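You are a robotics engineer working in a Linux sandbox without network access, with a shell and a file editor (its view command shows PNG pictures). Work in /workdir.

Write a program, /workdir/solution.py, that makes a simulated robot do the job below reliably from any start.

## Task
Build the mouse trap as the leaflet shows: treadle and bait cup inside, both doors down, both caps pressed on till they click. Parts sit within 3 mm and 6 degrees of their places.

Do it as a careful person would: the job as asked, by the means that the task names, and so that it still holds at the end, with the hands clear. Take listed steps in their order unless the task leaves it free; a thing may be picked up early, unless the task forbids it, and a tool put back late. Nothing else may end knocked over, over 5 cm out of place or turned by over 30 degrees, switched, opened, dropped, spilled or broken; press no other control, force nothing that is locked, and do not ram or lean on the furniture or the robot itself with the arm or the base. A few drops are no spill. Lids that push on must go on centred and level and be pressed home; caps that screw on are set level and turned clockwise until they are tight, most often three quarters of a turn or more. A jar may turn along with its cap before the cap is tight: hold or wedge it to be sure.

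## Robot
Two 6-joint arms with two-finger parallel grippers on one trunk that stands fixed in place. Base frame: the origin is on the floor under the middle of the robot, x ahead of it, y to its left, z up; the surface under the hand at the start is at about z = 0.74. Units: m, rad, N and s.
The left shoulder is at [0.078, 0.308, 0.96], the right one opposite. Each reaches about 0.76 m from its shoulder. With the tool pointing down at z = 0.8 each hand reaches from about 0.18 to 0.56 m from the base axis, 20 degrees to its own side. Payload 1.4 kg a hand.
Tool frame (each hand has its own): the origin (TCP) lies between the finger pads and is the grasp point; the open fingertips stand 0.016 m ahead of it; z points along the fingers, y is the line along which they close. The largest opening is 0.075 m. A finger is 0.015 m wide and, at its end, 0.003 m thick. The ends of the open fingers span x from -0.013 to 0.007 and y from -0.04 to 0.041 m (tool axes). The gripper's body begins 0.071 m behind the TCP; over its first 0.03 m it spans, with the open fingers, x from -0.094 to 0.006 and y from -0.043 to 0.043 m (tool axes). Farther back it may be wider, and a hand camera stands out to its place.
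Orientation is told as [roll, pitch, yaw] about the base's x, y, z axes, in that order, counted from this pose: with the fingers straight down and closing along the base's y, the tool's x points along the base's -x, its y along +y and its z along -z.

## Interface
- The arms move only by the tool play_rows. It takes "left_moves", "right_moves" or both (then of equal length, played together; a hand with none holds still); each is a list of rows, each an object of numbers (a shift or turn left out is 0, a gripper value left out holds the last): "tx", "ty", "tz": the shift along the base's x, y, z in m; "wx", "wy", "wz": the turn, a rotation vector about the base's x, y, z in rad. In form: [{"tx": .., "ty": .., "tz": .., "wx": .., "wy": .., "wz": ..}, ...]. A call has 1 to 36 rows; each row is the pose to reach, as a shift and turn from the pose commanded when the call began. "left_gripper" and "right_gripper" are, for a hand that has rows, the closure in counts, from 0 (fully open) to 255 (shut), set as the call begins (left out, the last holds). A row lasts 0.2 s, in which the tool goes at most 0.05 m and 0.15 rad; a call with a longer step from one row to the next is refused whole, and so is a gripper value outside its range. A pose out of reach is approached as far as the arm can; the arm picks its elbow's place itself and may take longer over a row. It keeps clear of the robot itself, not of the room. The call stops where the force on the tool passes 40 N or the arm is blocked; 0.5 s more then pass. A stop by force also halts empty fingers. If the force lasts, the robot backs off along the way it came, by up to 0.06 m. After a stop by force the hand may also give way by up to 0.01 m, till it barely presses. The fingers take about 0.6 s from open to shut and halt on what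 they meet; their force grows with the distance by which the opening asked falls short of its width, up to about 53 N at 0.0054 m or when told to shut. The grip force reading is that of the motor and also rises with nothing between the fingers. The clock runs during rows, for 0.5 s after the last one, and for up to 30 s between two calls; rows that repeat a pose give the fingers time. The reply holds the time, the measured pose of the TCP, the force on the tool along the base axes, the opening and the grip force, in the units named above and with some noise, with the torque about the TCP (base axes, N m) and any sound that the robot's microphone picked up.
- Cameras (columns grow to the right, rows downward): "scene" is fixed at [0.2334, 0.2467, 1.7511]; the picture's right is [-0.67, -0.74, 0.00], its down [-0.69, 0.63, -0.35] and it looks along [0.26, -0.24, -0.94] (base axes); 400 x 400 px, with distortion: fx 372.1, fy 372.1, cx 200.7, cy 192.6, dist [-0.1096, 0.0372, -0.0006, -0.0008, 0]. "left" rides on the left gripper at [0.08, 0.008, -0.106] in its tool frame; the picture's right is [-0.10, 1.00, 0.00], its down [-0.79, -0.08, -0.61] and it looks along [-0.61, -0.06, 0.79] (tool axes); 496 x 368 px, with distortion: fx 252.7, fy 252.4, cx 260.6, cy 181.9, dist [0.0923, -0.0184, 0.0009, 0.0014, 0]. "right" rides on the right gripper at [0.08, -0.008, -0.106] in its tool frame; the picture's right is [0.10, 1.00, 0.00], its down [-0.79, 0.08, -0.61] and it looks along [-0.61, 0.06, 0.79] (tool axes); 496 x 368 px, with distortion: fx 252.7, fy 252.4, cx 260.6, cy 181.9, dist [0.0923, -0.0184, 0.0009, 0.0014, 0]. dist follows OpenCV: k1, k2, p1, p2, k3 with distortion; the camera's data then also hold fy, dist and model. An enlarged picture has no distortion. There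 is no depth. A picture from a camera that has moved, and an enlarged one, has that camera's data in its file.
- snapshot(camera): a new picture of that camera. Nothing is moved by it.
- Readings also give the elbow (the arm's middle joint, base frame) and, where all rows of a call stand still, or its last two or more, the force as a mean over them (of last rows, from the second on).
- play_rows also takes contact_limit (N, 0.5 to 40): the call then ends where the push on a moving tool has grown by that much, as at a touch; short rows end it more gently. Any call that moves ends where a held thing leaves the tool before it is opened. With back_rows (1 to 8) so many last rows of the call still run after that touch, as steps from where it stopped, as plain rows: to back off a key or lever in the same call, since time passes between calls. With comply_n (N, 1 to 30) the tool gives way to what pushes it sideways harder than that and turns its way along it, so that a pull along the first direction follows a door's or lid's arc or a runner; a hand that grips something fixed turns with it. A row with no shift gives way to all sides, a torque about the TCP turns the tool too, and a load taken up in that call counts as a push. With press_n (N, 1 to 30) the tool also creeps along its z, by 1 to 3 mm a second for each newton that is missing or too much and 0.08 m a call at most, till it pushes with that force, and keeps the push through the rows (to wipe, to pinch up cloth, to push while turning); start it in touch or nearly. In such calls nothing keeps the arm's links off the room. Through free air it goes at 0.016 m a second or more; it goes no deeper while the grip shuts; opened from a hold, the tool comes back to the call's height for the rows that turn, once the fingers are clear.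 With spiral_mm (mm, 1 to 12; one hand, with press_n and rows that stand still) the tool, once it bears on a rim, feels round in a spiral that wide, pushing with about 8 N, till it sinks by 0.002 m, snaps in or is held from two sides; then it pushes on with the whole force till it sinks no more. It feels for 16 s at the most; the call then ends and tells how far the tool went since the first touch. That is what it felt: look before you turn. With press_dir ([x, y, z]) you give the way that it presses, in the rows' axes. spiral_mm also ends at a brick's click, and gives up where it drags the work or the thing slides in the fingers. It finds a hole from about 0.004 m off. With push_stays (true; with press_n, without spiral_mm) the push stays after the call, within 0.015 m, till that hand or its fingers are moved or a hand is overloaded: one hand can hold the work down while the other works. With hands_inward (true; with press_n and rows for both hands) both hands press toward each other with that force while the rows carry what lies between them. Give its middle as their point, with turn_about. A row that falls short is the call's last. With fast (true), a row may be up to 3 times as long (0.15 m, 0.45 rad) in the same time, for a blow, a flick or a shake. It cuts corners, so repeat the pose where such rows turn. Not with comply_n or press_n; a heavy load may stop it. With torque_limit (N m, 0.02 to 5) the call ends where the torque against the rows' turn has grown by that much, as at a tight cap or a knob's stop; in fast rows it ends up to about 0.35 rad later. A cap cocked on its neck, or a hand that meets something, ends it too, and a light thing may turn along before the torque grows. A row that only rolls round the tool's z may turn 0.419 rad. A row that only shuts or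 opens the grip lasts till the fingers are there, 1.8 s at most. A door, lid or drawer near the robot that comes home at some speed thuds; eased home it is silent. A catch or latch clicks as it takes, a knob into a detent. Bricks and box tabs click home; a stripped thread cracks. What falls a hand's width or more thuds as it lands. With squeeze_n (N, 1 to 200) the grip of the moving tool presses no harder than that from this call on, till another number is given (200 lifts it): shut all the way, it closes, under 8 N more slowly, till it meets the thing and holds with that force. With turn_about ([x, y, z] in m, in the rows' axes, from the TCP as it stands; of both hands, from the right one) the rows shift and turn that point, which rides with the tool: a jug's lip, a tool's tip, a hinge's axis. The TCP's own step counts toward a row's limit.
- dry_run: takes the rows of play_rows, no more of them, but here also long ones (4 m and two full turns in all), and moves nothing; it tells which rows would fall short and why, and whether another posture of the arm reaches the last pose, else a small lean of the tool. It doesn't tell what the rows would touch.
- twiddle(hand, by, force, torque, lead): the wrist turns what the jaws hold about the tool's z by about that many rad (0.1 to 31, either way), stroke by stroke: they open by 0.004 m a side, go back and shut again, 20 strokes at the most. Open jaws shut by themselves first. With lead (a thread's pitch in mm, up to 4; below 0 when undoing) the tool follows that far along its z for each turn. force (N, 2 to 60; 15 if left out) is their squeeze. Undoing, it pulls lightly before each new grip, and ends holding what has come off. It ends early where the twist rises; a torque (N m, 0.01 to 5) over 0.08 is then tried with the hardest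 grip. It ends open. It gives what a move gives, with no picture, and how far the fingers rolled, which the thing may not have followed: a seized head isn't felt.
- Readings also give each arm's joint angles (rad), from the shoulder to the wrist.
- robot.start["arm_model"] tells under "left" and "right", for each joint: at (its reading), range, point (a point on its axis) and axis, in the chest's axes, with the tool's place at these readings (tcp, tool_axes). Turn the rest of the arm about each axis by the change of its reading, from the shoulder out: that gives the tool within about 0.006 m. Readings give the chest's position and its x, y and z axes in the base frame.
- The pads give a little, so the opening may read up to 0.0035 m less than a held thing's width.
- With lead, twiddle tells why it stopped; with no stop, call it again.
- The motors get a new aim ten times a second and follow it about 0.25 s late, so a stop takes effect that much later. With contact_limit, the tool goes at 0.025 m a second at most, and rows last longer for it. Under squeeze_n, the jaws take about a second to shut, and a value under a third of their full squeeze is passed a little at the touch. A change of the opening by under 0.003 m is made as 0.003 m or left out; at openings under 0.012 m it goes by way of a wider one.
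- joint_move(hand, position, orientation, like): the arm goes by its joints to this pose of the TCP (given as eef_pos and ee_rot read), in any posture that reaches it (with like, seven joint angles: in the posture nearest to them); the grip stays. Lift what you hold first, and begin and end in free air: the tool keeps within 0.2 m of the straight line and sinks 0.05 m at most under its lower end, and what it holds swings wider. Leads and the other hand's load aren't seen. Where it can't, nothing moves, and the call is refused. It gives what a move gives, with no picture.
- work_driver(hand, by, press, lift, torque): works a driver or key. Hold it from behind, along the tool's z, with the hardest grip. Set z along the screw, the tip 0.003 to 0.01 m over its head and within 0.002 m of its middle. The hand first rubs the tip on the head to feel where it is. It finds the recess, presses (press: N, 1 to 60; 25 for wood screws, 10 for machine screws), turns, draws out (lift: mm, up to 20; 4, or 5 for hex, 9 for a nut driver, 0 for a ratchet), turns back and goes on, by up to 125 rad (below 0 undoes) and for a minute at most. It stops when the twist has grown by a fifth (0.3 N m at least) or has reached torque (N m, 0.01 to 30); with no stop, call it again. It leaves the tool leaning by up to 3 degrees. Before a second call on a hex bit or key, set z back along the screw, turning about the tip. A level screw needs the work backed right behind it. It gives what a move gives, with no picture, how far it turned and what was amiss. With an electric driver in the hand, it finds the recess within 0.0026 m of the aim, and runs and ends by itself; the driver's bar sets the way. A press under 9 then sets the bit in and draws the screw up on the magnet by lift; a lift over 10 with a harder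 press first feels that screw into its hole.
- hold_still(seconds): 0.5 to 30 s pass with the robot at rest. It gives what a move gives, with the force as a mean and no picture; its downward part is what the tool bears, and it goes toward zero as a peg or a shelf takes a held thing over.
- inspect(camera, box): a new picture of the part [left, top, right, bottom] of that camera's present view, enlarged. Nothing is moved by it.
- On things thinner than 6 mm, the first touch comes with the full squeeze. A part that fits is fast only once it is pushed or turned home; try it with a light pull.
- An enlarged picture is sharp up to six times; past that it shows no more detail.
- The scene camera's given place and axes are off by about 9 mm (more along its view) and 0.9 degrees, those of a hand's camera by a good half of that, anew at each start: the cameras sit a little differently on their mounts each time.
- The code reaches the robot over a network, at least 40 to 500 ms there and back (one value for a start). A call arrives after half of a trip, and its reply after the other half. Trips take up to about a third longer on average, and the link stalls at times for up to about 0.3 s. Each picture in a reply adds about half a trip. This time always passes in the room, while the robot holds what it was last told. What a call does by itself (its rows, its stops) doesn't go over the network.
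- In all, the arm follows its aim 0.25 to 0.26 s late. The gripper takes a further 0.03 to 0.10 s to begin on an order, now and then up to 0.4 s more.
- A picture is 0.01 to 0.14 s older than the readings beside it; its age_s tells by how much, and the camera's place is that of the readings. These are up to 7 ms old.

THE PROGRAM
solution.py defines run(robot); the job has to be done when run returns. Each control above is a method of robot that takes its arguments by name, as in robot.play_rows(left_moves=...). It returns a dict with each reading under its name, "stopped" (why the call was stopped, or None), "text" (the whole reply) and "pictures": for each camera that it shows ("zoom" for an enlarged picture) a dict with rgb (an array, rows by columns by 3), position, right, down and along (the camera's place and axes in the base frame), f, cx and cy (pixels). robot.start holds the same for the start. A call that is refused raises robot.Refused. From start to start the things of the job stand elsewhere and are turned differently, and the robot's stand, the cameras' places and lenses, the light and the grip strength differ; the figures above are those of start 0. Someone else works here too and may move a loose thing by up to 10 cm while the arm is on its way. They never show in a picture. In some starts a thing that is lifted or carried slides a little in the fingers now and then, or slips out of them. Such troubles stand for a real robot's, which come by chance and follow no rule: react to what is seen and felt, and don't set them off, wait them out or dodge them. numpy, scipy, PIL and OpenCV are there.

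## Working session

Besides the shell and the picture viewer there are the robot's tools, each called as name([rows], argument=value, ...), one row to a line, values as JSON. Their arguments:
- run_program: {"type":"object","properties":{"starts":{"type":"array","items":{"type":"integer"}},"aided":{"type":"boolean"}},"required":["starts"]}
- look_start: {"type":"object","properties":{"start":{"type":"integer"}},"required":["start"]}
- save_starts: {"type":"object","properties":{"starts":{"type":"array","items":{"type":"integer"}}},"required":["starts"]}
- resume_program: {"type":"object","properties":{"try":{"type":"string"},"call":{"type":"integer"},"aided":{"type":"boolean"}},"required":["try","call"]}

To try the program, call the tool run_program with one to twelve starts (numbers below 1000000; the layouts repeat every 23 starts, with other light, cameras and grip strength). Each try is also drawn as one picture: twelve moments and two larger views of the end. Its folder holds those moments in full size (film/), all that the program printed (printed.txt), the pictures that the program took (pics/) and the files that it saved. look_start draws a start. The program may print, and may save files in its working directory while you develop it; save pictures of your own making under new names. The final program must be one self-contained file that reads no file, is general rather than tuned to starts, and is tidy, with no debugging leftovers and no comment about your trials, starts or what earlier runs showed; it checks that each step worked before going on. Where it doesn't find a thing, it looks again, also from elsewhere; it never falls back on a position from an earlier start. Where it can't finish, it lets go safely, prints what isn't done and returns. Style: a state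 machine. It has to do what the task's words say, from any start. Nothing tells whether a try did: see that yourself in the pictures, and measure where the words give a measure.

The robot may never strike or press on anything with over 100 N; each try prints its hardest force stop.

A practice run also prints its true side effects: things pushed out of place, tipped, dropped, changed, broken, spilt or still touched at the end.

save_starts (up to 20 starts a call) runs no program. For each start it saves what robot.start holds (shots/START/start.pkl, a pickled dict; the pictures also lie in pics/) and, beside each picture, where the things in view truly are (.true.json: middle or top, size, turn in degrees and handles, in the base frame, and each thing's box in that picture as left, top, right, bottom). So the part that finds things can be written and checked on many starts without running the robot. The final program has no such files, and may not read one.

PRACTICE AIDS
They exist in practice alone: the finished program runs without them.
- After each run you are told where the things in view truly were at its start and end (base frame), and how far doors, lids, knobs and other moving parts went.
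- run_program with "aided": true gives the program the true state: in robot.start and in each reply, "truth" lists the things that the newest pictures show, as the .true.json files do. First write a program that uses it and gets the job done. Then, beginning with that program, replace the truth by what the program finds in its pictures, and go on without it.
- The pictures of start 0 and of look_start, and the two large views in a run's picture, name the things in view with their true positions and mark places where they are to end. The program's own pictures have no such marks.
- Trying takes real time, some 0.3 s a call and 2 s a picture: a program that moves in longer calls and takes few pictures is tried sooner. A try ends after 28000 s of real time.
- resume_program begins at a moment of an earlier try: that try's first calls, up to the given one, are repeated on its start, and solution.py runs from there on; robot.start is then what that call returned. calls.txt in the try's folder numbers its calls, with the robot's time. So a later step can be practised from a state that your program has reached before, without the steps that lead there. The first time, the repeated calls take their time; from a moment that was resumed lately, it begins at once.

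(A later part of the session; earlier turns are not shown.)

```bash
cd /workdir; wc -l src/*.py; ls dev; cat src/a_geo.py src/b_shape.py
```

```text
   171 src/a_geo.py
   316 src/b_shape.py
   228 src/c_vis.py
   228 src/d_rig.py
   117 src/e_kinds.py
   177 src/f_find.py
   119 src/g_world.py
   243 src/h_plan.py
   205 src/i_eyes.py
   320 src/j_job.py
  2124 total
build.sh
cal.pkl
cl.py
col.py
dbg.py
ed.py
fr.py
hook.py
lay.png
lay.py
lib.py
mos.py
n.sh
o.png
o2.png
old
ov.py
pm.py
prep.py
rp.py
sv
t1.py
t2.py
t3.py
t4.py
t5.py
t6.py
t7.py
trace.py
wl.py
x1.py
x2.py
x3.py
x4.py
x5.py
xh.py
"""Builds the mouse trap of the leaflet with two arms.

Every thing has a small solid model. The scene camera finds the things, the hand cameras measure them by
laying the models' edges on the pictures, and views of the board calibrate both arms as the work goes on.
A state machine plans each step, carries it out under the hand's camera and checks it before the next.
"""
from functools import lru_cache

import cv2
import numpy as np
from scipy.spatial import ConvexHull
from scipy.spatial.transform import Rotation

MM = 1e-3
DEG = np.pi / 180
TABLE_Z = 0.74


# ---------------------------------------------------------------- poses

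def unit(v):
    return v / np.maximum(np.linalg.norm(v, axis=-1, keepdims=True), 1e-12)


def turn(axis, angle):
    """Pose (or stack of poses) that turns about axis 0, 1 or 2."""
    c, s = np.cos(angle), np.sin(angle)
    i, j = (axis + 1) % 3, (axis + 2) % 3
    T = np.zeros(np.shape(angle) + (4, 4))
    T[..., axis, axis] = T[..., 3, 3] = 1
    T[..., i, i], T[..., i, j], T[..., j, i], T[..., j, j] = c, -s, s, c
    return T


def shift(x=0.0, y=0.0, z=0.0):
    T = np.eye(4)
    T[:3, 3] = x, y, z
    return T


def pose(R, p=(0, 0, 0)):
    T = shift(*p)
    T[:3, :3] = R
    return T


def flat(x, y, z, yaw):
    return shift(x, y, z) @ turn(2, yaw)


def yaw_of(T):
    return np.arctan2(T[1, 0] - T[0, 1], T[0, 0] + T[1, 1])


def inv(T):
    return pose(T[:3, :3].T, -T[:3, :3].T @ T[:3, 3])


def apply(T, points):
    return np.asarray(points) @ T[:3, :3].T + T[:3, 3]


def exp6(d):
    return pose(Rotation.from_rotvec(d[3:]).as_matrix(), d[:3])


def log6(T):
    return np.r_[T[:3, 3], Rotation.from_matrix(T[:3, :3]).as_rotvec()]


def gap(A, B):
    """Distance and angle between two poses."""
    d = log6(inv(A) @ B)
    return np.linalg.norm(d[:3]), np.linalg.norm(d[3:])


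def blend(A, B, share):
    return A @ exp6(share * log6(inv(A) @ B))


def carried(T):
    """Matrix that takes a small motion told in frame T into T's parent frame."""
    R, A = T[:3, :3], np.zeros((6, 6))
    A[:3, :3] = A[3:, 3:] = R
    A[:3, 3:] = np.cross(T[:3, 3], R.T).T
    return A


def belief(mm, degrees):
    """Information matrix of a pose from its uncertainty along and about its own axes."""
    return np.diag(1 / np.r_[np.ones(3) * mm * MM, np.ones(3) * degrees * DEG] ** 2)


# ---------------------------------------------------------------- arm kinematics

SIDE = {"left": 1.0, "right": -1.0}
DOWN = turn(1, np.pi)
LOW = np.array([-2.583, -1.536, 0.035, -1.536, 0.035, -2.059])
HIGH = np.array([3.019, 2.059, 3.054, 1.536, 3.107, 2.059])
UPPER_ARM, FOREARM, WRIST, TOOL = 0.264, (-0.06, 0, 0.245), 0.074, (0.044, 0, 0.1663)


def arm_base(name):
    return np.array([0.06, 0.3 * SIDE[name], 0.96])


def links(name, q):
    """Frames of the shoulder, elbow, both wrist joints and the tool."""
    s = SIDE[name]
    shoulder = shift(*arm_base(name)) @ turn(2, -s * q[..., 0]) @ shift(0.02) @ turn(1, q[..., 1])
    elbow = shoulder @ shift(z=UPPER_ARM) @ turn(1, q[..., 2])
    pitch = elbow @ shift(*FOREARM) @ turn(1, q[..., 3])
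    swing = pitch @ shift(z=WRIST) @ turn(0, s * (np.pi / 2 - q[..., 4]))
    return shoulder, elbow, pitch, swing, swing @ turn(2, -s * q[..., 5]) @ shift(*TOOL)


def forward(name, q):
    return links(name, q)[-1]


def inverse(name, T):
    """Joint angles for a tool pose or a stack of them; not a number where it is out of reach."""
    s, R = SIDE[name], T[..., :3, :3]
    w = T[..., :3, 3] - R @ TOOL - arm_base(name)
    heading = np.arctan2(w[..., 1], w[..., 0])
    R = turn(2, -heading)[..., :3, :3] @ R
    swing = np.arcsin(np.clip(-R[..., 1, 2], -1, 1))
    pitch = np.arctan2(R[..., 0, 2], R[..., 2, 2]) % (2 * np.pi)
    R = (turn(0, -swing) @ turn(1, -pitch))[..., :3, :3] @ R
    out, up = np.hypot(w[..., 0], w[..., 1]) - 0.02 - WRIST * np.sin(pitch), w[..., 2] - WRIST * np.cos(pitch)
    fore = np.linalg.norm(FOREARM)
    c = (out ** 2 + up ** 2 - UPPER_ARM ** 2 - fore ** 2) / (2 * UPPER_ARM * fore)
    bend = np.where(np.abs(c) <= 1, np.arccos(np.clip(c, -1, 1)), np.nan)
    shoulder = np.arctan2(out, up) - np.arctan2(fore * np.sin(bend), UPPER_ARM + fore * c)
    elbow = bend + np.arctan2(-FOREARM[0], FOREARM[2])
    return np.stack([-s * heading, shoulder, elbow, pitch - shoulder - elbow, np.pi / 2 - s * swing,
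                     -s * np.arctan2(R[..., 1, 0], R[..., 0, 0])], -1)


def within_limits(q, spare, elbow):
    return (q > LOW + spare).all(-1) & (q < HIGH - spare).all(-1) & (q[..., 2] > elbow)


def gravity_load(name, q):
    """Torque of the arm's weight on each joint, in N m."""
    frames = links(name, q)[:4]
    centres = [apply(T, c) for T, c in zip(frames, [(0, 0, 0.13), (-0.05, 0, 0.12), (0, 0, 0.05), (0, 0, 0.06)])]
    axes = [T[:3, 1] for T in frames[:3]] + [-SIDE[name] * frames[3][:3, 0]]
    load = np.zeros(6)
    for j, (T, axis) in enumerate(zip(frames, axes)):
        arm = sum(weight * (c - T[:3, 3]) for weight, c in zip((14.4, 9.6, 7.8, 7.4)[j:], centres[j:]))
        load[j + 1] = arm[0] * axis[1] - arm[1] * axis[0]
    return load


def tool_pose(p, yaw=0.0, lean=0.0):
    """The tool at p, its camera behind it as seen along yaw, its fingers leaning ahead by lean."""
    return flat(*p, yaw) @ turn(1, -lean) @ DOWN


# Balls that cover the arm: frame (as in links), centre and radius.
BALLS = ([(0, (0, 0, z), 0.046) for z in (0, 0.07, 0.14, 0.2, 0.264)]
         + [(1, (-0.06, 0, z), 0.046) for z in (0.01, 0.07, 0.13, 0.19, 0.245)] + [(3, (0, 0, 0), 0.046)]
         + [(4, (-0.044, 0, -0.115), 0.04), (4, (-0.065, 0, -0.07), 0.055), (4, (-0.02, 0, -0.07), 0.055),
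            (4, (-0.01, 0, -0.02), 0.048), (4, (0.085, 0, -0.117), 0.03)])
RADII, ARM_BALLS = np.array([radius for _, _, radius in BALLS]), 11


def balls(name, q):
    frames = links(name, q)
    return np.stack([frames[k][..., :3, :3] @ centre + frames[k][..., :3, 3] for k, centre, _ in BALLS], -2)

# ---------------------------------------------------------------- solid models

# Directions in log colour in which a material stands out from wood and table.
PLAIN, GREY, BLACK = (0, 0, 0), (-0.7, 0, 0.7), (-0.6, -0.6, -0.6)
GREEN, YELLOW, RED = (-0.7, 0.7, 0), (0.3, 0.5, -0.8), (0.7, -0.7, 0)
X, Y, Z = np.eye(3)
WIRE = 2


class Shape:
    """Convex solids, for hiding and clearance, and points along their edges. It is built in mm."""

    def __init__(self, step=3.0, cue=PLAIN):
        self.step, self.cue = step, cue
        self.solids, self.corners, self.rows, self.ribs = [], [], [], []

    def solid(self, points):
        """Adds a solid and returns its edges as (end, end, normal, normal)."""
        hull = ConvexHull(np.array(points, float))
        N = hull.equations
        self.solids.append(N[np.unique(N.round(4) + 0.0, axis=0, return_index=True)[1]] * [1, 1, 1, MM])
        self.corners.append(hull.points[hull.vertices] * MM)
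        edges = [(*hull.points[np.intersect1d(hull.simplices[i], hull.simplices[j])], N[i, :3], N[j, :3])
                 for i, near in enumerate(hull.neighbors) for j in near if j > i and N[i, :3] @ N[j, :3] < 0.999]
        self.ribs += [np.linspace(a, b, int(np.linalg.norm(b - a) / 4) + 2) * MM for a, b, _, _ in edges]
        return edges

    def mark(self, p, tangent, n1, n2, radius, limb, weight, hole=False):
        one = np.ones((len(p), 1))
        self.rows.append(np.hstack([p * MM, one * tangent, one * n1, one * n2,
                                    one * [radius * MM, limb, weight, hole], one * self.cue]))

    def edge(self, a, b, n1, n2, radius=0.0, weight=1.0, limb=0):
        a, b, n1, n2 = (np.array(v, float) for v in (a, b, n1, n2))
        count = max(1, int(np.linalg.norm(b - a) / self.step + 0.37))
        points = a + (np.arange(count)[:, None] + 0.5) / count * (b - a)
        self.mark(points - radius * (n1 + n2) / (1 + n1 @ n2), unit(b - a), n1, n2, radius, limb, weight)

    def block(self, points, radius=0.0, weight=1.0):
        for edge in self.solid(points):
            if weight:
                self.edge(*edge, radius, weight)

    def box(self, xs, ys, zs, radius=0.0, weight=1.0):
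        self.block([(x, y, z) for x in xs for y in ys for z in zs], radius, weight)

    def circle(self, centre, axis, radius, n1=(-1, 0), n2=(0, 1)):
        """n1 and n2 are the normals of its two faces as (outward, along the axis); left out, it is a hole."""
        count = max(12, int(2 * np.pi * radius / self.step))
        a = (np.arange(count)[:, None] + 0.5) * 2 * np.pi / count
        out = np.cos(a) * np.roll(axis, 1) + np.sin(a) * np.roll(axis, 2)
        m1, m2 = (unit(n[0] * out + n[1] * axis) for n in (n1, n2))
        self.mark(centre + radius * out, np.cross(axis, out), m1, m2, 0, 0, 1, hole=n1[0] < 0)

    def rod(self, a, b, radius, weight=1.0):
        for side in (-1, 1):
            self.edge(a, b, np.zeros(3), np.zeros(3), radius, weight, side)

    def wire(self, a, b, across, weight=0.5):
        """A thin wire of a mesh, seen as one line. across points to the next wire. Weight below 0: there is none."""
        self.edge(a, b, across, np.zeros(3), 0, weight, WIRE)

    def lathe(self, foot, axis, profile, solid=True, seen=True):
        """A convex turned body; profile lists (radius, height) from the foot up."""
        a = np.arange(12)[:, None] * np.pi / 6
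        out = np.cos(a) * np.roll(axis, 1) + np.sin(a) * np.roll(axis, 2)
        if solid:
            self.solid(np.vstack([foot + h * axis + r * out for r, h in profile]))
        normals = [(0, -1)] + [(h1 - h0, r0 - r1) for (r0, h0), (r1, h1) in zip(profile, profile[1:])] + [(0, 1)]
        for k, (r, h) in enumerate(profile if seen else []):
            self.circle(foot + h * axis, axis, r, normals[k], normals[k + 1])
            if k and profile[k - 1][0] == r:
                self.rod(foot + profile[k - 1][1] * axis, foot + h * axis, r)

    def done(self, depth=0.1):
        """Packs the solids and drops the edges that lie inside the body or in a flat face of it.

        The shape hides its own edges only from that depth under its surface on.
        """
        self.depth = depth * MM
        if self.solids:
            self.planes = np.vstack(self.solids)
            self.first = np.cumsum([0] + [len(s) for s in self.solids[:-1]])
            ribs = np.vstack(self.ribs)
            self.skin = ribs[np.unique(np.rint(ribs / (2.5 * MM)), axis=0, return_index=True)[1]]
            self.hull = np.vstack(self.corners)
            self.low, self.high = self.hull.min(0), self.hull.max(0)
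            self.middle, self.size = (self.low + self.high) / 2, np.linalg.norm(self.high - self.low)
        if len(self.rows):
            E = np.vstack(self.rows)
            if self.solids and depth < 1:
                n1, n2 = E[:, 6:9], E[:, 9:12]
                sharp = E[:, :3] + E[:, 12:13] * (n1 + n2) / (1 + (n1 * n2).sum(1, keepdims=True))
                a, b, c = (self.distance(sharp + 0.15 * MM * d) < 0 for d in (n1 - n2, n2 - n1, n1 + n2))
                E = E[(E[:, 13] != 0) | (E[:, 15] != 0) | ~(a | b | c) | (c & (a != b))]
            self.rows = E
            self.points, self.tangent, self.n1, self.n2 = E[:, :3], E[:, 3:6], E[:, 6:9], E[:, 9:12]
            self.radius, self.limb, self.weight, self.cues = E[:, 12:13], E[:, 13], E[:, 14], E[:, 16:19]
            self.one_colour = len(np.unique(self.cues, axis=0)) == 1
        return self

    def distance(self, points):
        """A lower bound of each point's distance from the solids; below 0 inside."""
        return np.maximum.reduceat(points @ self.planes[:, :3].T + self.planes[:, 3], self.first, axis=1).min(1)

    def hides(self, eye, points, grow=0.0):
        """Which points this shape, grown a little, hides from the eye."""
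        if not len(points):
            return np.zeros(0, bool)
        rate = (points - eye) @ self.planes[:, :3].T
        rate[np.abs(rate) < 1e-12] = 1e-12
        s = (grow - self.planes[:, :3] @ eye - self.planes[:, 3]) / rate
        enter = np.maximum.reduceat(np.where(rate < 0, s, 0), self.first, axis=1)
        leave = np.minimum.reduceat(np.where(rate > 0, s, 1), self.first, axis=1)
        return (enter < leave).any(1)

    def contour(self, eye):
        """The edge points as the eye sees them: place, facing it, on an outline, outward direction."""
        view = unit(eye - self.points)
        f1, f2 = (self.n1 * view).sum(1), (self.n2 * view).sum(1)
        side, mid = unit(np.cross(self.tangent, view)), unit(self.n1 + self.n2)
        side *= np.sign(np.where(self.limb != 0, self.limb, (side * mid).sum(1)))[:, None]
        rim = (np.abs(self.limb) == 1) | (f1 * f2 < 0)
        facing = np.where(self.limb == WIRE, np.abs((side * mid).sum(1)) > 0.33, rim | (np.maximum(f1, f2) > 0.03))
        return self.points + self.radius * np.where(rim[:, None], side, mid), facing, rim, side


def joined(bodies):
    """One shape made of (shape, pose) pairs."""
    s = Shape()
    for shape, T in bodies:
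        s.solids += [planes @ inv(T) for planes in shape.solids]
        s.corners += [apply(T, corners) for corners in shape.corners]
        s.ribs.append(apply(T, shape.skin))
        turned = [vectors @ T[:3, :3].T for vectors in (shape.tangent, shape.n1, shape.n2)]
        s.rows.append(np.hstack([apply(T, shape.points), *turned, shape.rows[:, 12:]])[shape.limb != WIRE])
    return s.done()


def apart(a, A, b, B, margin):
    """Whether shape a at pose A keeps that far from shape b at pose B."""
    T = inv(B) @ A
    if np.linalg.norm(apply(T, a.middle) - b.middle) > (a.size + b.size) / 2 + margin:
        return True
    for one, other, at in ((a, b, T), (b, a, inv(T))):
        P = apply(at, one.skin)
        P = P[((P > other.low - margin) & (P < other.high + margin)).all(1)]
        if len(P) and other.distance(P).min() < margin:
            return False
    return True


BOARD_TOP = 14.0
POST_Y, POST_TOP, GUIDE_X, FORK_X, RING_X = 43.0, 73.8, 78.8, -45.0, 38.0
AXLE_X, GUIDE_TOP, TUNNEL_TOP, MESH, PLATE_TOP = -22.0, 78.0, 60.0, 6.35, 3.4


def board_shape():
    """Origin in the middle of the top face, x towards the ring."""
    s = Shape(3.0)
    s.box((-110.4, 110.4), (-58.3, 58.3), (-BOARD_TOP, 0), 2.2, 0.7)
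    for b in (-1, 1):
        s.cue = GREY
        s.lathe((0, b * POST_Y, 0), Z, [(2.95, 0), (2.95, POST_TOP - 0.8), (2, POST_TOP)])
        s.block([(x, b * y, z) for x in (-60, 60)
                 for y, z in [(28.65, 0), (32.6, 0), (32.6, 9.1), (30.5, 9.1), (28.65, 4.8)]], weight=0.6)
        for a in (-1, 1):
            s.cue = GREY
            s.lathe((a * GUIDE_X, b * 44, 0), Z, [(2.8, 0), (2.8, 10.4), (1.6, 11.2)])
            s.cue = BLACK
            s.block([(FORK_X + a * x, b * y, z) for y in (19.85, 24.3)
                     for x, z in [(2.55, 0), (6.45, 0), (6.45, 9.1), (4.55, 9.1), (2.55, 4.95)]])
    s.lathe((RING_X, 0, 0), Z, [(16.4, 0), (16.4, 7)], solid=False)
    s.circle((RING_X, 0, 7), Z, 13.9)
    return s.done()


def treadle_shape():
    s = Shape(2.0, YELLOW)
    s.box((-26, 26), (-19, 19), (4, 5.5))
    s.box((-10, 12), (-2, 2), (5.5, 28), 0.6)
    s.box((20, 25), (-10, 10), (0, 4), weight=0)
    s.cue = GREY
    s.lathe((AXLE_X, -22, 2), Y, [(2, 0), (2, 44)])
    return s.done()


def cup_shape():
    s = Shape(2.0, GREY)
    s.lathe((0, 0, 0), Z, [(11, 0), (12, 1.2), (12, 23.8)])
    s.circle((0, 0, 23.8), Z, 9.9)
    return s.done()


def guide_shape():
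    s = Shape(3.0, GREEN)
    for b in (-1, 1):
        s.box((-8, 8), (b * 32.2, b * 36.4), (0, GUIDE_TOP))
        s.box((-8, 8), (b * 36.4, b * 52), (0, 9.6))
        s.circle((0, b * 44, 9.6), Z, 3.4)
        s.box((b * 4.2, b * 8), (-26.2, 26.2), (57.8, GUIDE_TOP))
        for a in (-1, 1):
            s.box((a * 4.2, a * 8), (b * 26.2, b * 32.2), (0, GUIDE_TOP))
    return s.done()


def tunnel_shape():
    s = Shape(3.0, GREY)
    x, y, z, r = 68.8, 26.7, 58.3, 1.25
    s.box((-70, 70), (-28, 28), (56.8, TUNNEL_TOP), weight=0)
    for b in (-1, 1):
        s.box((-70, 70), (b * 25.3, b * 28), (0, TUNNEL_TOP), weight=0)
        s.rod((3 - x, b * y, z - 0.3), (x - 3, b * y, z - 0.3), r, 0.5)
        s.rod((3 - x, b * y, r), (x - 3, b * y, r), r, 0.5)
        s.rod((b * x, 3 - y, z), (b * x, y - 3, z), r, 2)
        for a in (-1, 1):
            s.rod((a * x, b * y, 3), (a * x, b * y, z - 3), r, 1.2)
    s.step = MESH
    for k in np.arange(-10, 11):
        s.wire((k * MESH, -2.5 * MESH, 58.55), (k * MESH, 2.5 * MESH, 58.55), X)
    for k in np.arange(-2.5, 3):
        s.wire((-10 * MESH, k * MESH, 58.55), (10 * MESH, k * MESH, 58.55), Y)
    s.step = 3.0
    for b in (-1, 1):
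        s.wire((b * (x + MESH), 3 - y, z), (b * (x + MESH), y - 3, z), X, -2)
    return s.done(depth=1.3)


def door_shape():
    s = Shape(3.0, GREY)
    s.box((-1.05, 1.05), (-31, 31), (0, 88), weight=0.6)
    s.cue, s.step = RED, 2.0
    s.box((-5.95, 5.95), (-19.7, 19.7), (86.6, 102), 1.3)
    return s.done()


def handle_shape():
    s = Shape(2.5, GREY)
    s.box((-9, 9), (-53, 53), (0, PLATE_TOP))
    for b in (-1, 1):
        s.circle((0, b * POST_Y, PLATE_TOP), Z, 3.76)
        s.rod((0, b * 22, 5), (0, b * 22, 26.5), 1.9)
        s.lathe((0, b * 22, PLATE_TOP), Z, [(1.9, 0), (1.9, 28)], seen=False)
    s.cue = PLAIN
    s.lathe((0, -17, 31.9), Y, [(6.45, 0), (6.45, 34)])
    return s.done()


def cap_shape():
    s = Shape(1.5, BLACK)
    s.lathe((0, 0, 0), Z, [(7.5, 0), (7.5, 13), (4, 16)])
    return s.done()


def rack_shape():
    """The part of the rack that is round one door, in that door's frame."""
    s = Shape()
    s.box((-28, 28), (-44, 44), (-6, 25), weight=0)
    return s.done()


def leaflet_shape():
    """The sheet leans back towards +y on a stand; the origin is under the middle of the two."""
    s = Shape(12.0)
    sheet = [(-210, -96.5, 2), (210, -96.5, 2), (210, 52, 263), (-210, 52, 263)]
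    face = unit(np.array([0, -261, 148.5]))
    s.block([corner - depth * face for corner in sheet for depth in (0, 1)], weight=0)
    s.block([(x, y, z) for x in (-205, 205) for y, z in [(-90, 0), (55, 258), (96.5, 0)]], weight=0)
    for a, b in zip(sheet, sheet[1:] + sheet[:1]):
        s.edge(a, b, face, unit(np.cross(np.subtract(b, a), face)) - 0.9 * face)
    return s.done(depth=100)


def frame_shape():
    """The robot's cross bar, its mast and the feet of its arms, in the base frame."""
    s = Shape()
    s.box((-80, 161), (-435, 435), (797, 861), weight=0)
    s.box((-50, 10), (-30, 30), (861, 1500), weight=0)
    for b in (-1, 1):
        s.lathe((60, b * 300, 861), Z, [(45, 0), (45, 130)], seen=False)
    return s.done()


def finger_outline(width):
    """The edges of both fingers that the hand's own camera sees, in the tool frame."""
    s = Shape(1.5, BLACK)
    w = width / MM / 2
    for b in (-1, 1):
        near = [(6.13, b * (w + 2.82), 15.7), (6.35, b * (w + 7.53), -11.1), (6.68, b * (w + 14.29), -28)]
        far = [(-4.68, b * w, 16.1), (-17.2, b * w, 2), (-32.63, b * (w + 1.05), -15)]
        for k in range(2):
            s.edge(near[k], near[k + 1], X, (-0.6, 0.8 * b, 0))
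            s.edge(far[k], far[k + 1], -b * Y, unit(Z - X))
        s.edge((6, b * (w + 0.3), 16.41), (6, b * (w + 2.52), 16.41), X, Z, weight=3)
    return s.done()


@lru_cache(maxsize=None)
def gripper_of(opening, whole):
    s, w = Shape(), opening / 2
    levels = [(16.4, -4.7, 2.9), (-11, -29, 7.6), (-30, -50, 15.5), (-47, -86, 29), (-63, -90, 29)]
    for b in (-1, 1):
        for pair in zip(levels, levels[1:]):
            s.solid([(x, b * y, z) for z, far, thick in pair for x in (far, 6.5) for y in (w, w + thick)])
    s.box((-94, 7), (-50, 50), (-90, -56), weight=0)
    if whole:
        s.lathe((-44, 0, -195), Z, [(32, 0), (32, 105)], seen=False)
        s.box((-20, 80), (-14, 14), (-123, -110), weight=0)
        s.solid([(88 + x, y, -117 + z) for y in (-21, 21) for x, z in [(17, 0), (-17, 0), (0, 17), (0, -17)]])
    return s.done()


def gripper_shape(width, whole=True):
    """Fingers and body in the tool frame; the whole of it also has the wrist and the camera."""
    return gripper_of(2 * round(width / MM / 2), whole)
```

```bash
cd /workdir; cat src/c_vis.py src/e_kinds.py
```

```text
# ---------------------------------------------------------------- measuring in pictures

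def sample(image, uv):
    return cv2.remap(image, uv[..., 0].astype(np.float32), uv[..., 1].astype(np.float32), cv2.INTER_LINEAR,
                     borderMode=cv2.BORDER_REPLICATE)


class View:
    """A picture without distortion. T is the camera's pose as the robot reports it."""

    def __init__(self, picture):
        self.rgb, self.f = picture["rgb"], picture["f"]
        self.centre = np.array([picture["cx"], picture["cy"]]) - 0.5
        self.size = np.array(self.rgb.shape[1::-1])
        if "dist" in picture:
            K = np.array([[self.f, 0, self.centre[0]], [0, self.f, self.centre[1]], [0, 0, 1]])
            lens = K.copy()
            lens[1, 1] = picture["fy"]
            self.rgb = cv2.undistort(self.rgb, lens, np.array(picture["dist"], float), None, K)
        u, _, vt = np.linalg.svd(np.array([picture["right"], picture["down"], picture["along"]]).T)
        self.T = pose(u @ vt, picture["position"])
        self.tone = np.sqrt(self.rgb.astype(np.float32) + 6)
        self.blind = np.zeros(self.rgb.shape[:2], np.uint8)
        self.cache = {}

    def pixels(self, points):
        return self.centre + self.f * points[..., :2] / np.maximum(points[..., 2:], 1e-3)

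    def rays(self, uv):
        uv = np.asarray(uv, float)
        return np.concatenate([(uv - self.centre) / self.f, np.ones(uv.shape[:-1] + (1,))], -1)

    def shows(self, uv, margin=0):
        return (uv >= margin).all(-1) & (uv <= self.size - 1 - margin).all(-1)

    def tints(self, blur):
        """Redness, blueness and lightness of each pixel."""
        if ("tints", blur) not in self.cache:
            light = np.log(cv2.GaussianBlur(self.rgb.astype(np.float32), (0, 0), blur) + 8)
            self.cache["tints", blur] = cv2.transform(light, np.array([[3, -3, 0], [0, -3, 3], [1, 1, 1]]) / 3)
        return self.cache["tints", blur]

    def smooth(self, blur):
        if blur not in self.cache:
            self.cache[blur] = cv2.GaussianBlur(self.tone, (0, 0), blur)
        return self.cache[blur]

    def field(self, blur):
        """Edge direction, as a doubled angle, times a strength that saturates."""
        if ("field", blur) not in self.cache:
            gx, gy = (cv2.Sobel(self.smooth(1.0), -1, 1 - k, k) / 8 for k in (0, 1))
            xx, yy, xy = (gx * gx).sum(2), (gy * gy).sum(2), (gx * gy).sum(2)
            F = np.dstack([xx - yy, 2 * xy]) / (xx + yy + 0.03)[..., None]
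            self.cache["field", blur] = cv2.GaussianBlur(F, (0, 0), blur) * max(1.0, blur / 1.5)
        return self.cache["field", blur]


def outline(view, shape, T, screens=()):
    """The visible edge points of a shape at pose T in the camera's frame.

    screens lists (shape, pose, grow) of what may hide it. Returns each point's index, place in the shape,
    pixel, normal in the picture and the colour cue that holds across it.
    """
    eye = inv(T)[:3, 3]
    P, facing, rim, side = shape.contour(eye)
    C = apply(T, P)
    uv = view.pixels(C)
    i = np.flatnonzero(facing & (C[:, 2] > 0.02) & view.shows(uv, 3))
    i = i[view.blind[uv[i, 1].astype(int), uv[i, 0].astype(int)] == 0]
    sharp = P + shape.radius * (shape.n1 + shape.n2)
    if shape.solids:
        i = i[~shape.hides(eye, sharp[i] + 0.5 * MM * unit(eye - sharp[i]), -shape.depth) | (shape.limb[i] == WIRE)]
    for other, at, grow in screens:
        back, rays = inv(at), unit(C[i])
        near = np.linalg.norm(np.cross(rays, apply(at, other.middle)), axis=1) < other.size / 2 + grow
        near[near] = other.hides(back[:3, 3], apply(back, C[i[near]] - (0.5 * MM + 2 * grow) * rays[near]), grow)
        i = i[~near]
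    along = view.pixels(C[i] + 1e-4 * shape.tangent[i] @ T[:3, :3].T) - uv[i]
    long = np.linalg.norm(along, axis=1) > 0.25e-4 * view.f / C[i, 2]
    i, along = i[long], unit(along[long])
    normal = np.c_[along[:, 1], -along[:, 0]]
    outward = view.pixels(C[i] + 1e-4 * side[i] @ T[:3, :3].T) - uv[i]
    normal *= np.where((outward * normal).sum(1) < 0, -1, 1)[:, None]
    cue = shape.cues[i] * rim[i, None]
    if shape.one_colour and shape.solids:
        beside = sharp[i] + 0.7 * MM * side[i]
        cue[shape.hides(eye, beside + 0.3 * unit(beside - eye), 0.1 * MM - shape.depth)] = 0
    return i, P[i], uv[i], normal, cue


def crossings(view, uv, normal, cue, width, wire):
    """The four strongest edges or wires that cross each normal near its point: offsets in pixels and strengths."""
    blur = 0.7 if width < 2 else 1.2 if width < 5 else 2.0
    step = max(0.5, blur / 2)
    count = int((2.5 * width + 1) / step) + 2
    s = step * np.arange(-count, count + 1)
    line, along = uv[:, None] + s[:, None] * normal[:, None], np.c_[-normal[:, 1], normal[:, 0]][:, None]
    a, b, c = (sample(view.smooth(blur), line + k * 1.5 * blur * along) for k in (-1, 0, 1))
    profile = (a + b + c) / 3
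    slope = np.linalg.norm(profile[:, 2:] - profile[:, :-2], axis=2) / (2 * step)
    if wire.any():
        k = np.arange(1, 2 * count)
        left, right = (profile[wire][:, k] - profile[wire][:, np.clip(k + d, 0, 2 * count)] for d in (-4, 4))
        slope[wire] = np.sqrt(np.maximum((left * right).sum(2), 0)) / (4 * step)
    before, mid, after = slope[:, :-2], slope[:, 1:-1], slope[:, 2:]
    askew = np.linalg.norm(c - a, axis=2)[:, 2:-2] / (3 * blur)
    level = mid * max(blur, 1.0)
    power = level ** 2 / (level ** 2 + 0.15 ** 2) * (1 + 0.1 * np.minimum(level, 2)) / 1.2
    power *= (mid > before) & (mid >= after) & (askew < 0.6 * mid)
    change = np.log(profile[:, :-4] / profile[:, 4:])
    power *= np.clip(1 + 6 * (change * cue[:, None]).sum(2) / (np.linalg.norm(change, axis=2) + 0.01), 0.2, 1)
    offset = s[2:-2] + step * np.clip(0.5 * (before - after) / np.minimum(before - 2 * mid + after, -1e-6), -0.5, 0.5)
    best = np.argsort(-power, axis=1)[:, :4]
    return np.take_along_axis(offset, best, 1), np.take_along_axis(power, best, 1)


def slopes(view, T, P, normal):
    """How each point moves along its normal with a small motion of the shape in its own frame."""
    C = apply(T, P)
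    g = np.c_[normal, -(normal * C[:, :2]).sum(1) / C[:, 2]] * (view.f / C[:, 2:]) @ T[:3, :3]
    return np.c_[g, np.cross(P, g)]


class Match:
    """A fitted pose, its information matrix, the share of edge points that agree, and their number."""

    def __init__(self, T, information, quality, count):
        self.T, self.information, self.quality, self.count = T, information, quality, count


def fit(views, shape, T, prior, screens=(), widths=(4, 2.5, 1.5, 1), mean=None):
    """Moves pose T till the shape's edges lie on those of the pictures, held to mean by the prior."""
    mean = T if mean is None else mean
    for width in widths:
        found = []
        for view in views:
            i, P, uv, normal, cue = outline(view, shape, T, screens)
            if len(i):
                offset, power = crossings(view, uv, normal, cue, width, shape.limb[i] == WIRE)
                found.append((view, P, normal, (uv * normal).sum(1)[:, None] + offset, power, shape.weight[i]))
        if not found:
            return Match(T, prior, 0.0, 0)
        for _ in range(5):
            H, b, agree, count = prior.copy(), -prior @ log6(inv(mean) @ T), 0.0, 0.0
            for view, P, normal, goal, power, weight in found:
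                error = goal - (view.pixels(apply(T, P)) * normal).sum(1)[:, None]
                like = power * np.exp(-0.5 * (error / width) ** 2)
                share = like / (like.sum(1, keepdims=True) + 0.15) * weight.clip(0)[:, None] / (2 * width ** 2)
                J = slopes(view, T, P, normal)
                H += J.T @ (J * share.sum(1)[:, None])
                b += J.T @ (share * error).sum(1)
                agree += weight @ (power * np.exp(-0.5 * (error / 1.2) ** 2)).max(1)
                count += weight.clip(1e-6).sum()
            T = T @ exp6(np.linalg.solve(H, b))
    return Match(T, H, agree / count, count)


def window(image, low, high):
    """The part of an image between two pixels, black beyond its border."""
    M = np.array([[1, 0, -low[0]], [0, 1, -low[1]]], float)
    return cv2.warpAffine(image, M, (int(high[0] - low[0]), int(high[1] - low[1])), flags=cv2.INTER_NEAREST)


def slide(view, shape, T, reach, screens=(), blur=2.0):
    """The best shift of a shape in the picture within reach pixels, and how well the edges agree there."""
    i, _, uv, n, _ = outline(view, shape, T, screens)
    if len(i) < 8:
        return np.zeros(2), 0.0
    reach, p = int(reach), np.rint(uv).astype(int)
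    low, high, weight = p.min(0), p.max(0) + 1, shape.weight[i] / np.abs(shape.weight[i]).sum()
    kernel = np.zeros((high[1] - low[1], high[0] - low[0], 2), np.float32)
    np.add.at(kernel, (p[:, 1] - low[1], p[:, 0] - low[0]),
              np.c_[n[:, 0] ** 2 - n[:, 1] ** 2, 2 * n[:, 0] * n[:, 1]] * weight[:, None])
    score = cv2.matchTemplate(window(view.field(blur), low - reach, high + reach), kernel, cv2.TM_CCORR)
    _, best, _, at = cv2.minMaxLoc(score)
    return np.array(at, float) - reach, best


def swung(view, shape, T, offset):
    """Pose T swung about the camera so that the shape moves by offset in the picture."""
    uv = np.clip(view.pixels(apply(T, shape.points.mean(0))), 0, view.size)
    return exp6(np.r_[0, 0, 0, np.cross(unit(view.rays(uv)), unit(view.rays(uv + offset)))]) @ T


def glided(view, shape, T, offset, normal):
    """Pose T moved in the plane with that normal so that the shape moves by offset in the picture."""
    middle = apply(T, shape.points.mean(0))
    ray = view.rays(view.pixels(middle) + offset)
    return shift(*(ray * (normal @ middle) / (normal @ ray) - middle)) @ T


def stitched(whole, tiles, scale=2.4):
    """One sharp view made of enlarged tiles, each brought to the exposure of the whole picture."""
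    coarse = View(whole)
    big = dict(tiles[0], f=scale * coarse.f, cx=scale * whole["cx"] + 50, cy=scale * whole["cy"] + 50)
    size = tuple(int(scale * n) + 100 for n in coarse.size)

    def spread(rgb, f, cx, cy):
        k = big["f"] / f
        M = np.array([[k, 0, big["cx"] - 0.5 - k * (cx - 0.5)], [0, k, big["cy"] - 0.5 - k * (cy - 0.5)]])
        return cv2.warpAffine(rgb.astype(np.float32), M, size)

    ground = spread(coarse.rgb, coarse.f, whole["cx"], whole["cy"])
    total, weight = 1e-3 * ground, np.full(ground.shape[:2], 1e-3, np.float32)
    for tile in tiles:
        lens = tile["f"], tile["cx"], tile["cy"]
        fade = np.outer(*(np.minimum(np.arange(n), np.arange(n)[::-1]) for n in tile["rgb"].shape[:2]))
        rgb, fade = spread(tile["rgb"], *lens), spread(fade, *lens)
        a, b = (image[::4, ::4][fade[::4, ::4] > 0] for image in (ground, rgb))
        both = (np.minimum(a, b).min(1) > 20) & (np.maximum(a, b).max(1) < 240)
        if both.any():
            total += fade[..., None] * cv2.transform(rgb, np.diag(np.median(a[both] / b[both], axis=0)))
            weight += fade
    view = View(dict(big, rgb=np.clip(total / weight[..., None], 0, 255).astype(np.uint8)))
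    view.blind[weight < 1] = 1
    return view


def silhouette(view, solids, T, low=(0, 0), size=None):
    """Mask of solids, given by their corners, at pose T in the camera's frame, in a window that begins at low."""
    mask = np.zeros((view.size if size is None else size)[::-1], np.uint8)
    for corners in solids:
        C = apply(T, corners)
        if C[:, 2].max() > 0.01:
            uv = np.clip(view.pixels(C) - low, -2e4, 2e4)
            cv2.fillConvexPoly(mask, cv2.convexHull(np.rint(8 * uv).astype(np.int32)), 1, 8, 3)
    return mask


# ---------------------------------------------------------------- the things of the job

LEANS = (-36, -15, 0, 12, 24, 36, 46, 54, 62)
HALF_TURN = turn(2, np.pi)


class Grip:
    """A way to hold a spot of that width. G is the tool's pose in the thing's frame; cost tells how awkward it is.

    after is the grip that it becomes when the closing fingers turn the thing into line with them.
    """

    def __init__(self, G, width, cost=0.0, after=None):
        self.G, self.width, self.cost, self.after = G, width, cost, after or self


def grips(point, yaws, width, cost=0.0, leans=LEANS):
    """Grips from above. point is (x, y, height of the fingertips); lengths in mm, angles in degrees."""
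    found = []
    for yaw in yaws:
        for lean in leans:
            G = tool_pose(np.array(point) * MM, yaw * DEG, lean * DEG) @ inv(PAD)
            tips = apply(G, gripper_shape(0).corners[0])[:, 2].min()
            found.append(Grip(shift(z=point[2] * MM - tips) @ G, width * MM, cost + ((lean - 8) / 40) ** 2))
    return found


def skewed(straight, tilts=(), twists=(), follows=True):
    """These grips and, for more reach, the same tilted sideways or twisted about the upright by so many degrees."""
    found = list(straight)
    for grip in straight:
        frame = flat(*(grip.G @ PAD)[:3, 3], np.arctan2(-grip.G[0, 1], grip.G[1, 1]))
        for axis, angle in [(0, tilt) for tilt in tilts] + [(2, twist) for twist in twists]:
            found += [Grip(frame @ turn(axis, sign * angle * DEG) @ inv(frame) @ grip.G, grip.width,
                           grip.cost + 0.8 + angle / 30, grip if follows or axis else None) for sign in (-1, 1)]
    return found


@lru_cache(maxsize=None)
def snug(shape, grip):
    """The least opening at which the gripper comes straight up off a thing that it holds by this grip."""
    for opening in np.arange(grip.width + 2 * MM, OPEN, 3 * MM):
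        if all(apart(gripper_shape(opening), shift(z=dz) @ grip.G, shape, np.eye(4), 0) for dz in (0, 0.007, 0.016)):
            return opening - 2 * MM
    return np.inf


class Look:
    """Redness, blueness and lightness against the table's, their spread, and the solids that have this colour.

    A highlight takes the colour up to the share gloss of the way to white.
    """

    def __init__(self, colour, spread, gloss=0.0, solids=slice(None)):
        self.colour, self.spread, self.gloss, self.solids = np.float32(colour), np.float32(spread), gloss, solids


class Kind:
    """A sort of thing. It is the same folds times in a turn, and its origin rests that many mm above the table.

    echoes are the poses, in its own frame, in which it looks nearly the same.
    """

    def __init__(self, name, shape, count=0, folds=1, look=None, holds=(), rest=0.0, squeeze=200, berth=4.0, echoes=()):
        self.name, self.shape, self.count, self.folds, self.look, self.grips = name, shape, count, folds, look, holds
        self.rest, self.squeeze, self.berth, self.echoes = TABLE_Z + rest * MM, squeeze, berth * MM, echoes
        self.turns, self.round = turn(2, np.arange(folds) * 2 * np.pi / folds), folds > 2
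        self.patch = shape.corners[look.solids] if look else None


FRAME = Kind("robot's frame", frame_shape())
RACK = Kind("door rack", rack_shape())
LEAFLET = Kind("leaflet", leaflet_shape(), 1, 1, Look((-0.2, 0.22, 0.6), (0.06, 0.1, 0.25), 0, slice(1)), berth=15)
BOARD = Kind("board", board_shape(), 1, 1, Look((-0.08, -0.03, 0.44), (0.06, 0.09, 0.15), 0.5, slice(1)),
             [grip for y in (-POST_Y, POST_Y) for grip in grips((0, y, 42), range(0, 360, 30), 6, 0, (5, 30, 50))],
             rest=BOARD_TOP, berth=2.5)
DOOR = Kind("door", door_shape(), 2, 2, Look((0.72, 0.1, -0.15), (0.2, 0.2, 0.35), 0.4, slice(1, 2)),
            grips((0, 0, 86), [90], 12, 0.9) + grips((0, 0, 89.7), [0], 39.2), rest=6)
GUIDE = Kind("guide", guide_shape(), 2, 2, Look((-0.8, -0.13, -0.5), (0.13, 0.15, 0.3), 0.8),
             skewed(grips((0, 0, 57), [90], 16) + grips((0, -22, 57), [90], 16, 0.5, LEANS[-3:]), [12], [25, 40]))
TREADLE = Kind("treadle", treadle_shape(), 1, 1, Look((-0.09, -0.7, 0.3), (0.1, 0.22, 0.3), 0.4, slice(2)),
               skewed(grips((1, 0, 10), [0, 180], 4) + grips((1, 0, 17), [0, 180], 4, 0.3, LEANS[-3:]), [], [25])
               + grips((1, 0, 10), [90, 270], 22, 0.3) + grips((1, 0, 17), [90, 270], 22, 0.6, LEANS[-3:]),
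               echoes=[HALF_TURN])
CUP = Kind("cup", cup_shape(), 1, 24, Look((-0.5, 0.7, -0.4), (0.16, 0.18, 0.35), 0.4),
           grips((0, 0, 10), [0], 24), squeeze=20)
TUNNEL = Kind("tunnel", tunnel_shape(), 1, 2, Look((-0.19, 0.19, 0.04), (0.07, 0.08, 0.2), 0.3),
              skewed([grip for x in (-52, -35, -18, 18, 35) for grip in grips((x, 0, 36), [0], 56, (x / 60) ** 2)], [9, 17]),
              echoes=[shift(x * MESH * MM, y * MESH * MM) for x, y in [(-2, 0), (-1, 0), (1, 0), (2, 0), (0, -1), (0, 1)]])
HANDLE = Kind("handle", handle_shape(), 1, 2, Look((-0.25, 0.26, 0.25), (0.07, 0.09, 0.25), 1, slice(1)),
              skewed(grips((0, 0, 21), [90], 12.9), [20, 35, 50], [25], follows=False) + grips((0, 0, 13), [0], 47.9, 0.6))
CAP = Kind("cap", cap_shape(), 2, 24, Look((-0.17, 0.19, -0.8), (0.08, 0.1, 0.3), 0.3), grips((0, 0, 2.5), [0], 15))
PARTS = DOOR, GUIDE, TREADLE, CUP, TUNNEL, HANDLE, CAP


class Seat:
    """A part's place on the board, in mm. The part is lined up gate mm above it, just clear of what it meets."""

    def __init__(self, kind, place, gate):
        self.kind, self.T, self.gate = kind, shift(*np.array(place) * MM), gate * MM


LEAFLET_STEPS = ([Seat(TREADLE, (FORK_X - AXLE_X, 0, 0), 12.5), Seat(CUP, (RING_X, 0, 0), 10.5)]
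                 + [Seat(GUIDE, (x, 0, 0), 14.5) for x in (-GUIDE_X, GUIDE_X)]
                 + [Seat(TUNNEL, (0, 0, 0), GUIDE_TOP + 3.5)]
                 + [Seat(DOOR, (x, 0, 0), GUIDE_TOP + 3.5) for x in (-GUIDE_X, GUIDE_X)]
                 + [Seat(HANDLE, (0, 0, TUNNEL_TOP), POST_TOP - TUNNEL_TOP + 3.5)]
                 + [Seat(CAP, (0, y, TUNNEL_TOP + PLATE_TOP), 13.5) for y in (-POST_Y, POST_Y)])


class Thing:
    """A thing at world pose T. stand is the rack that holds it, and quality tells how well it last fitted."""

    def __init__(self, kind, T):
        self.kind, self.shape, self.T, self.stand, self.quality = kind, kind.shape, T, None, 0.0
```

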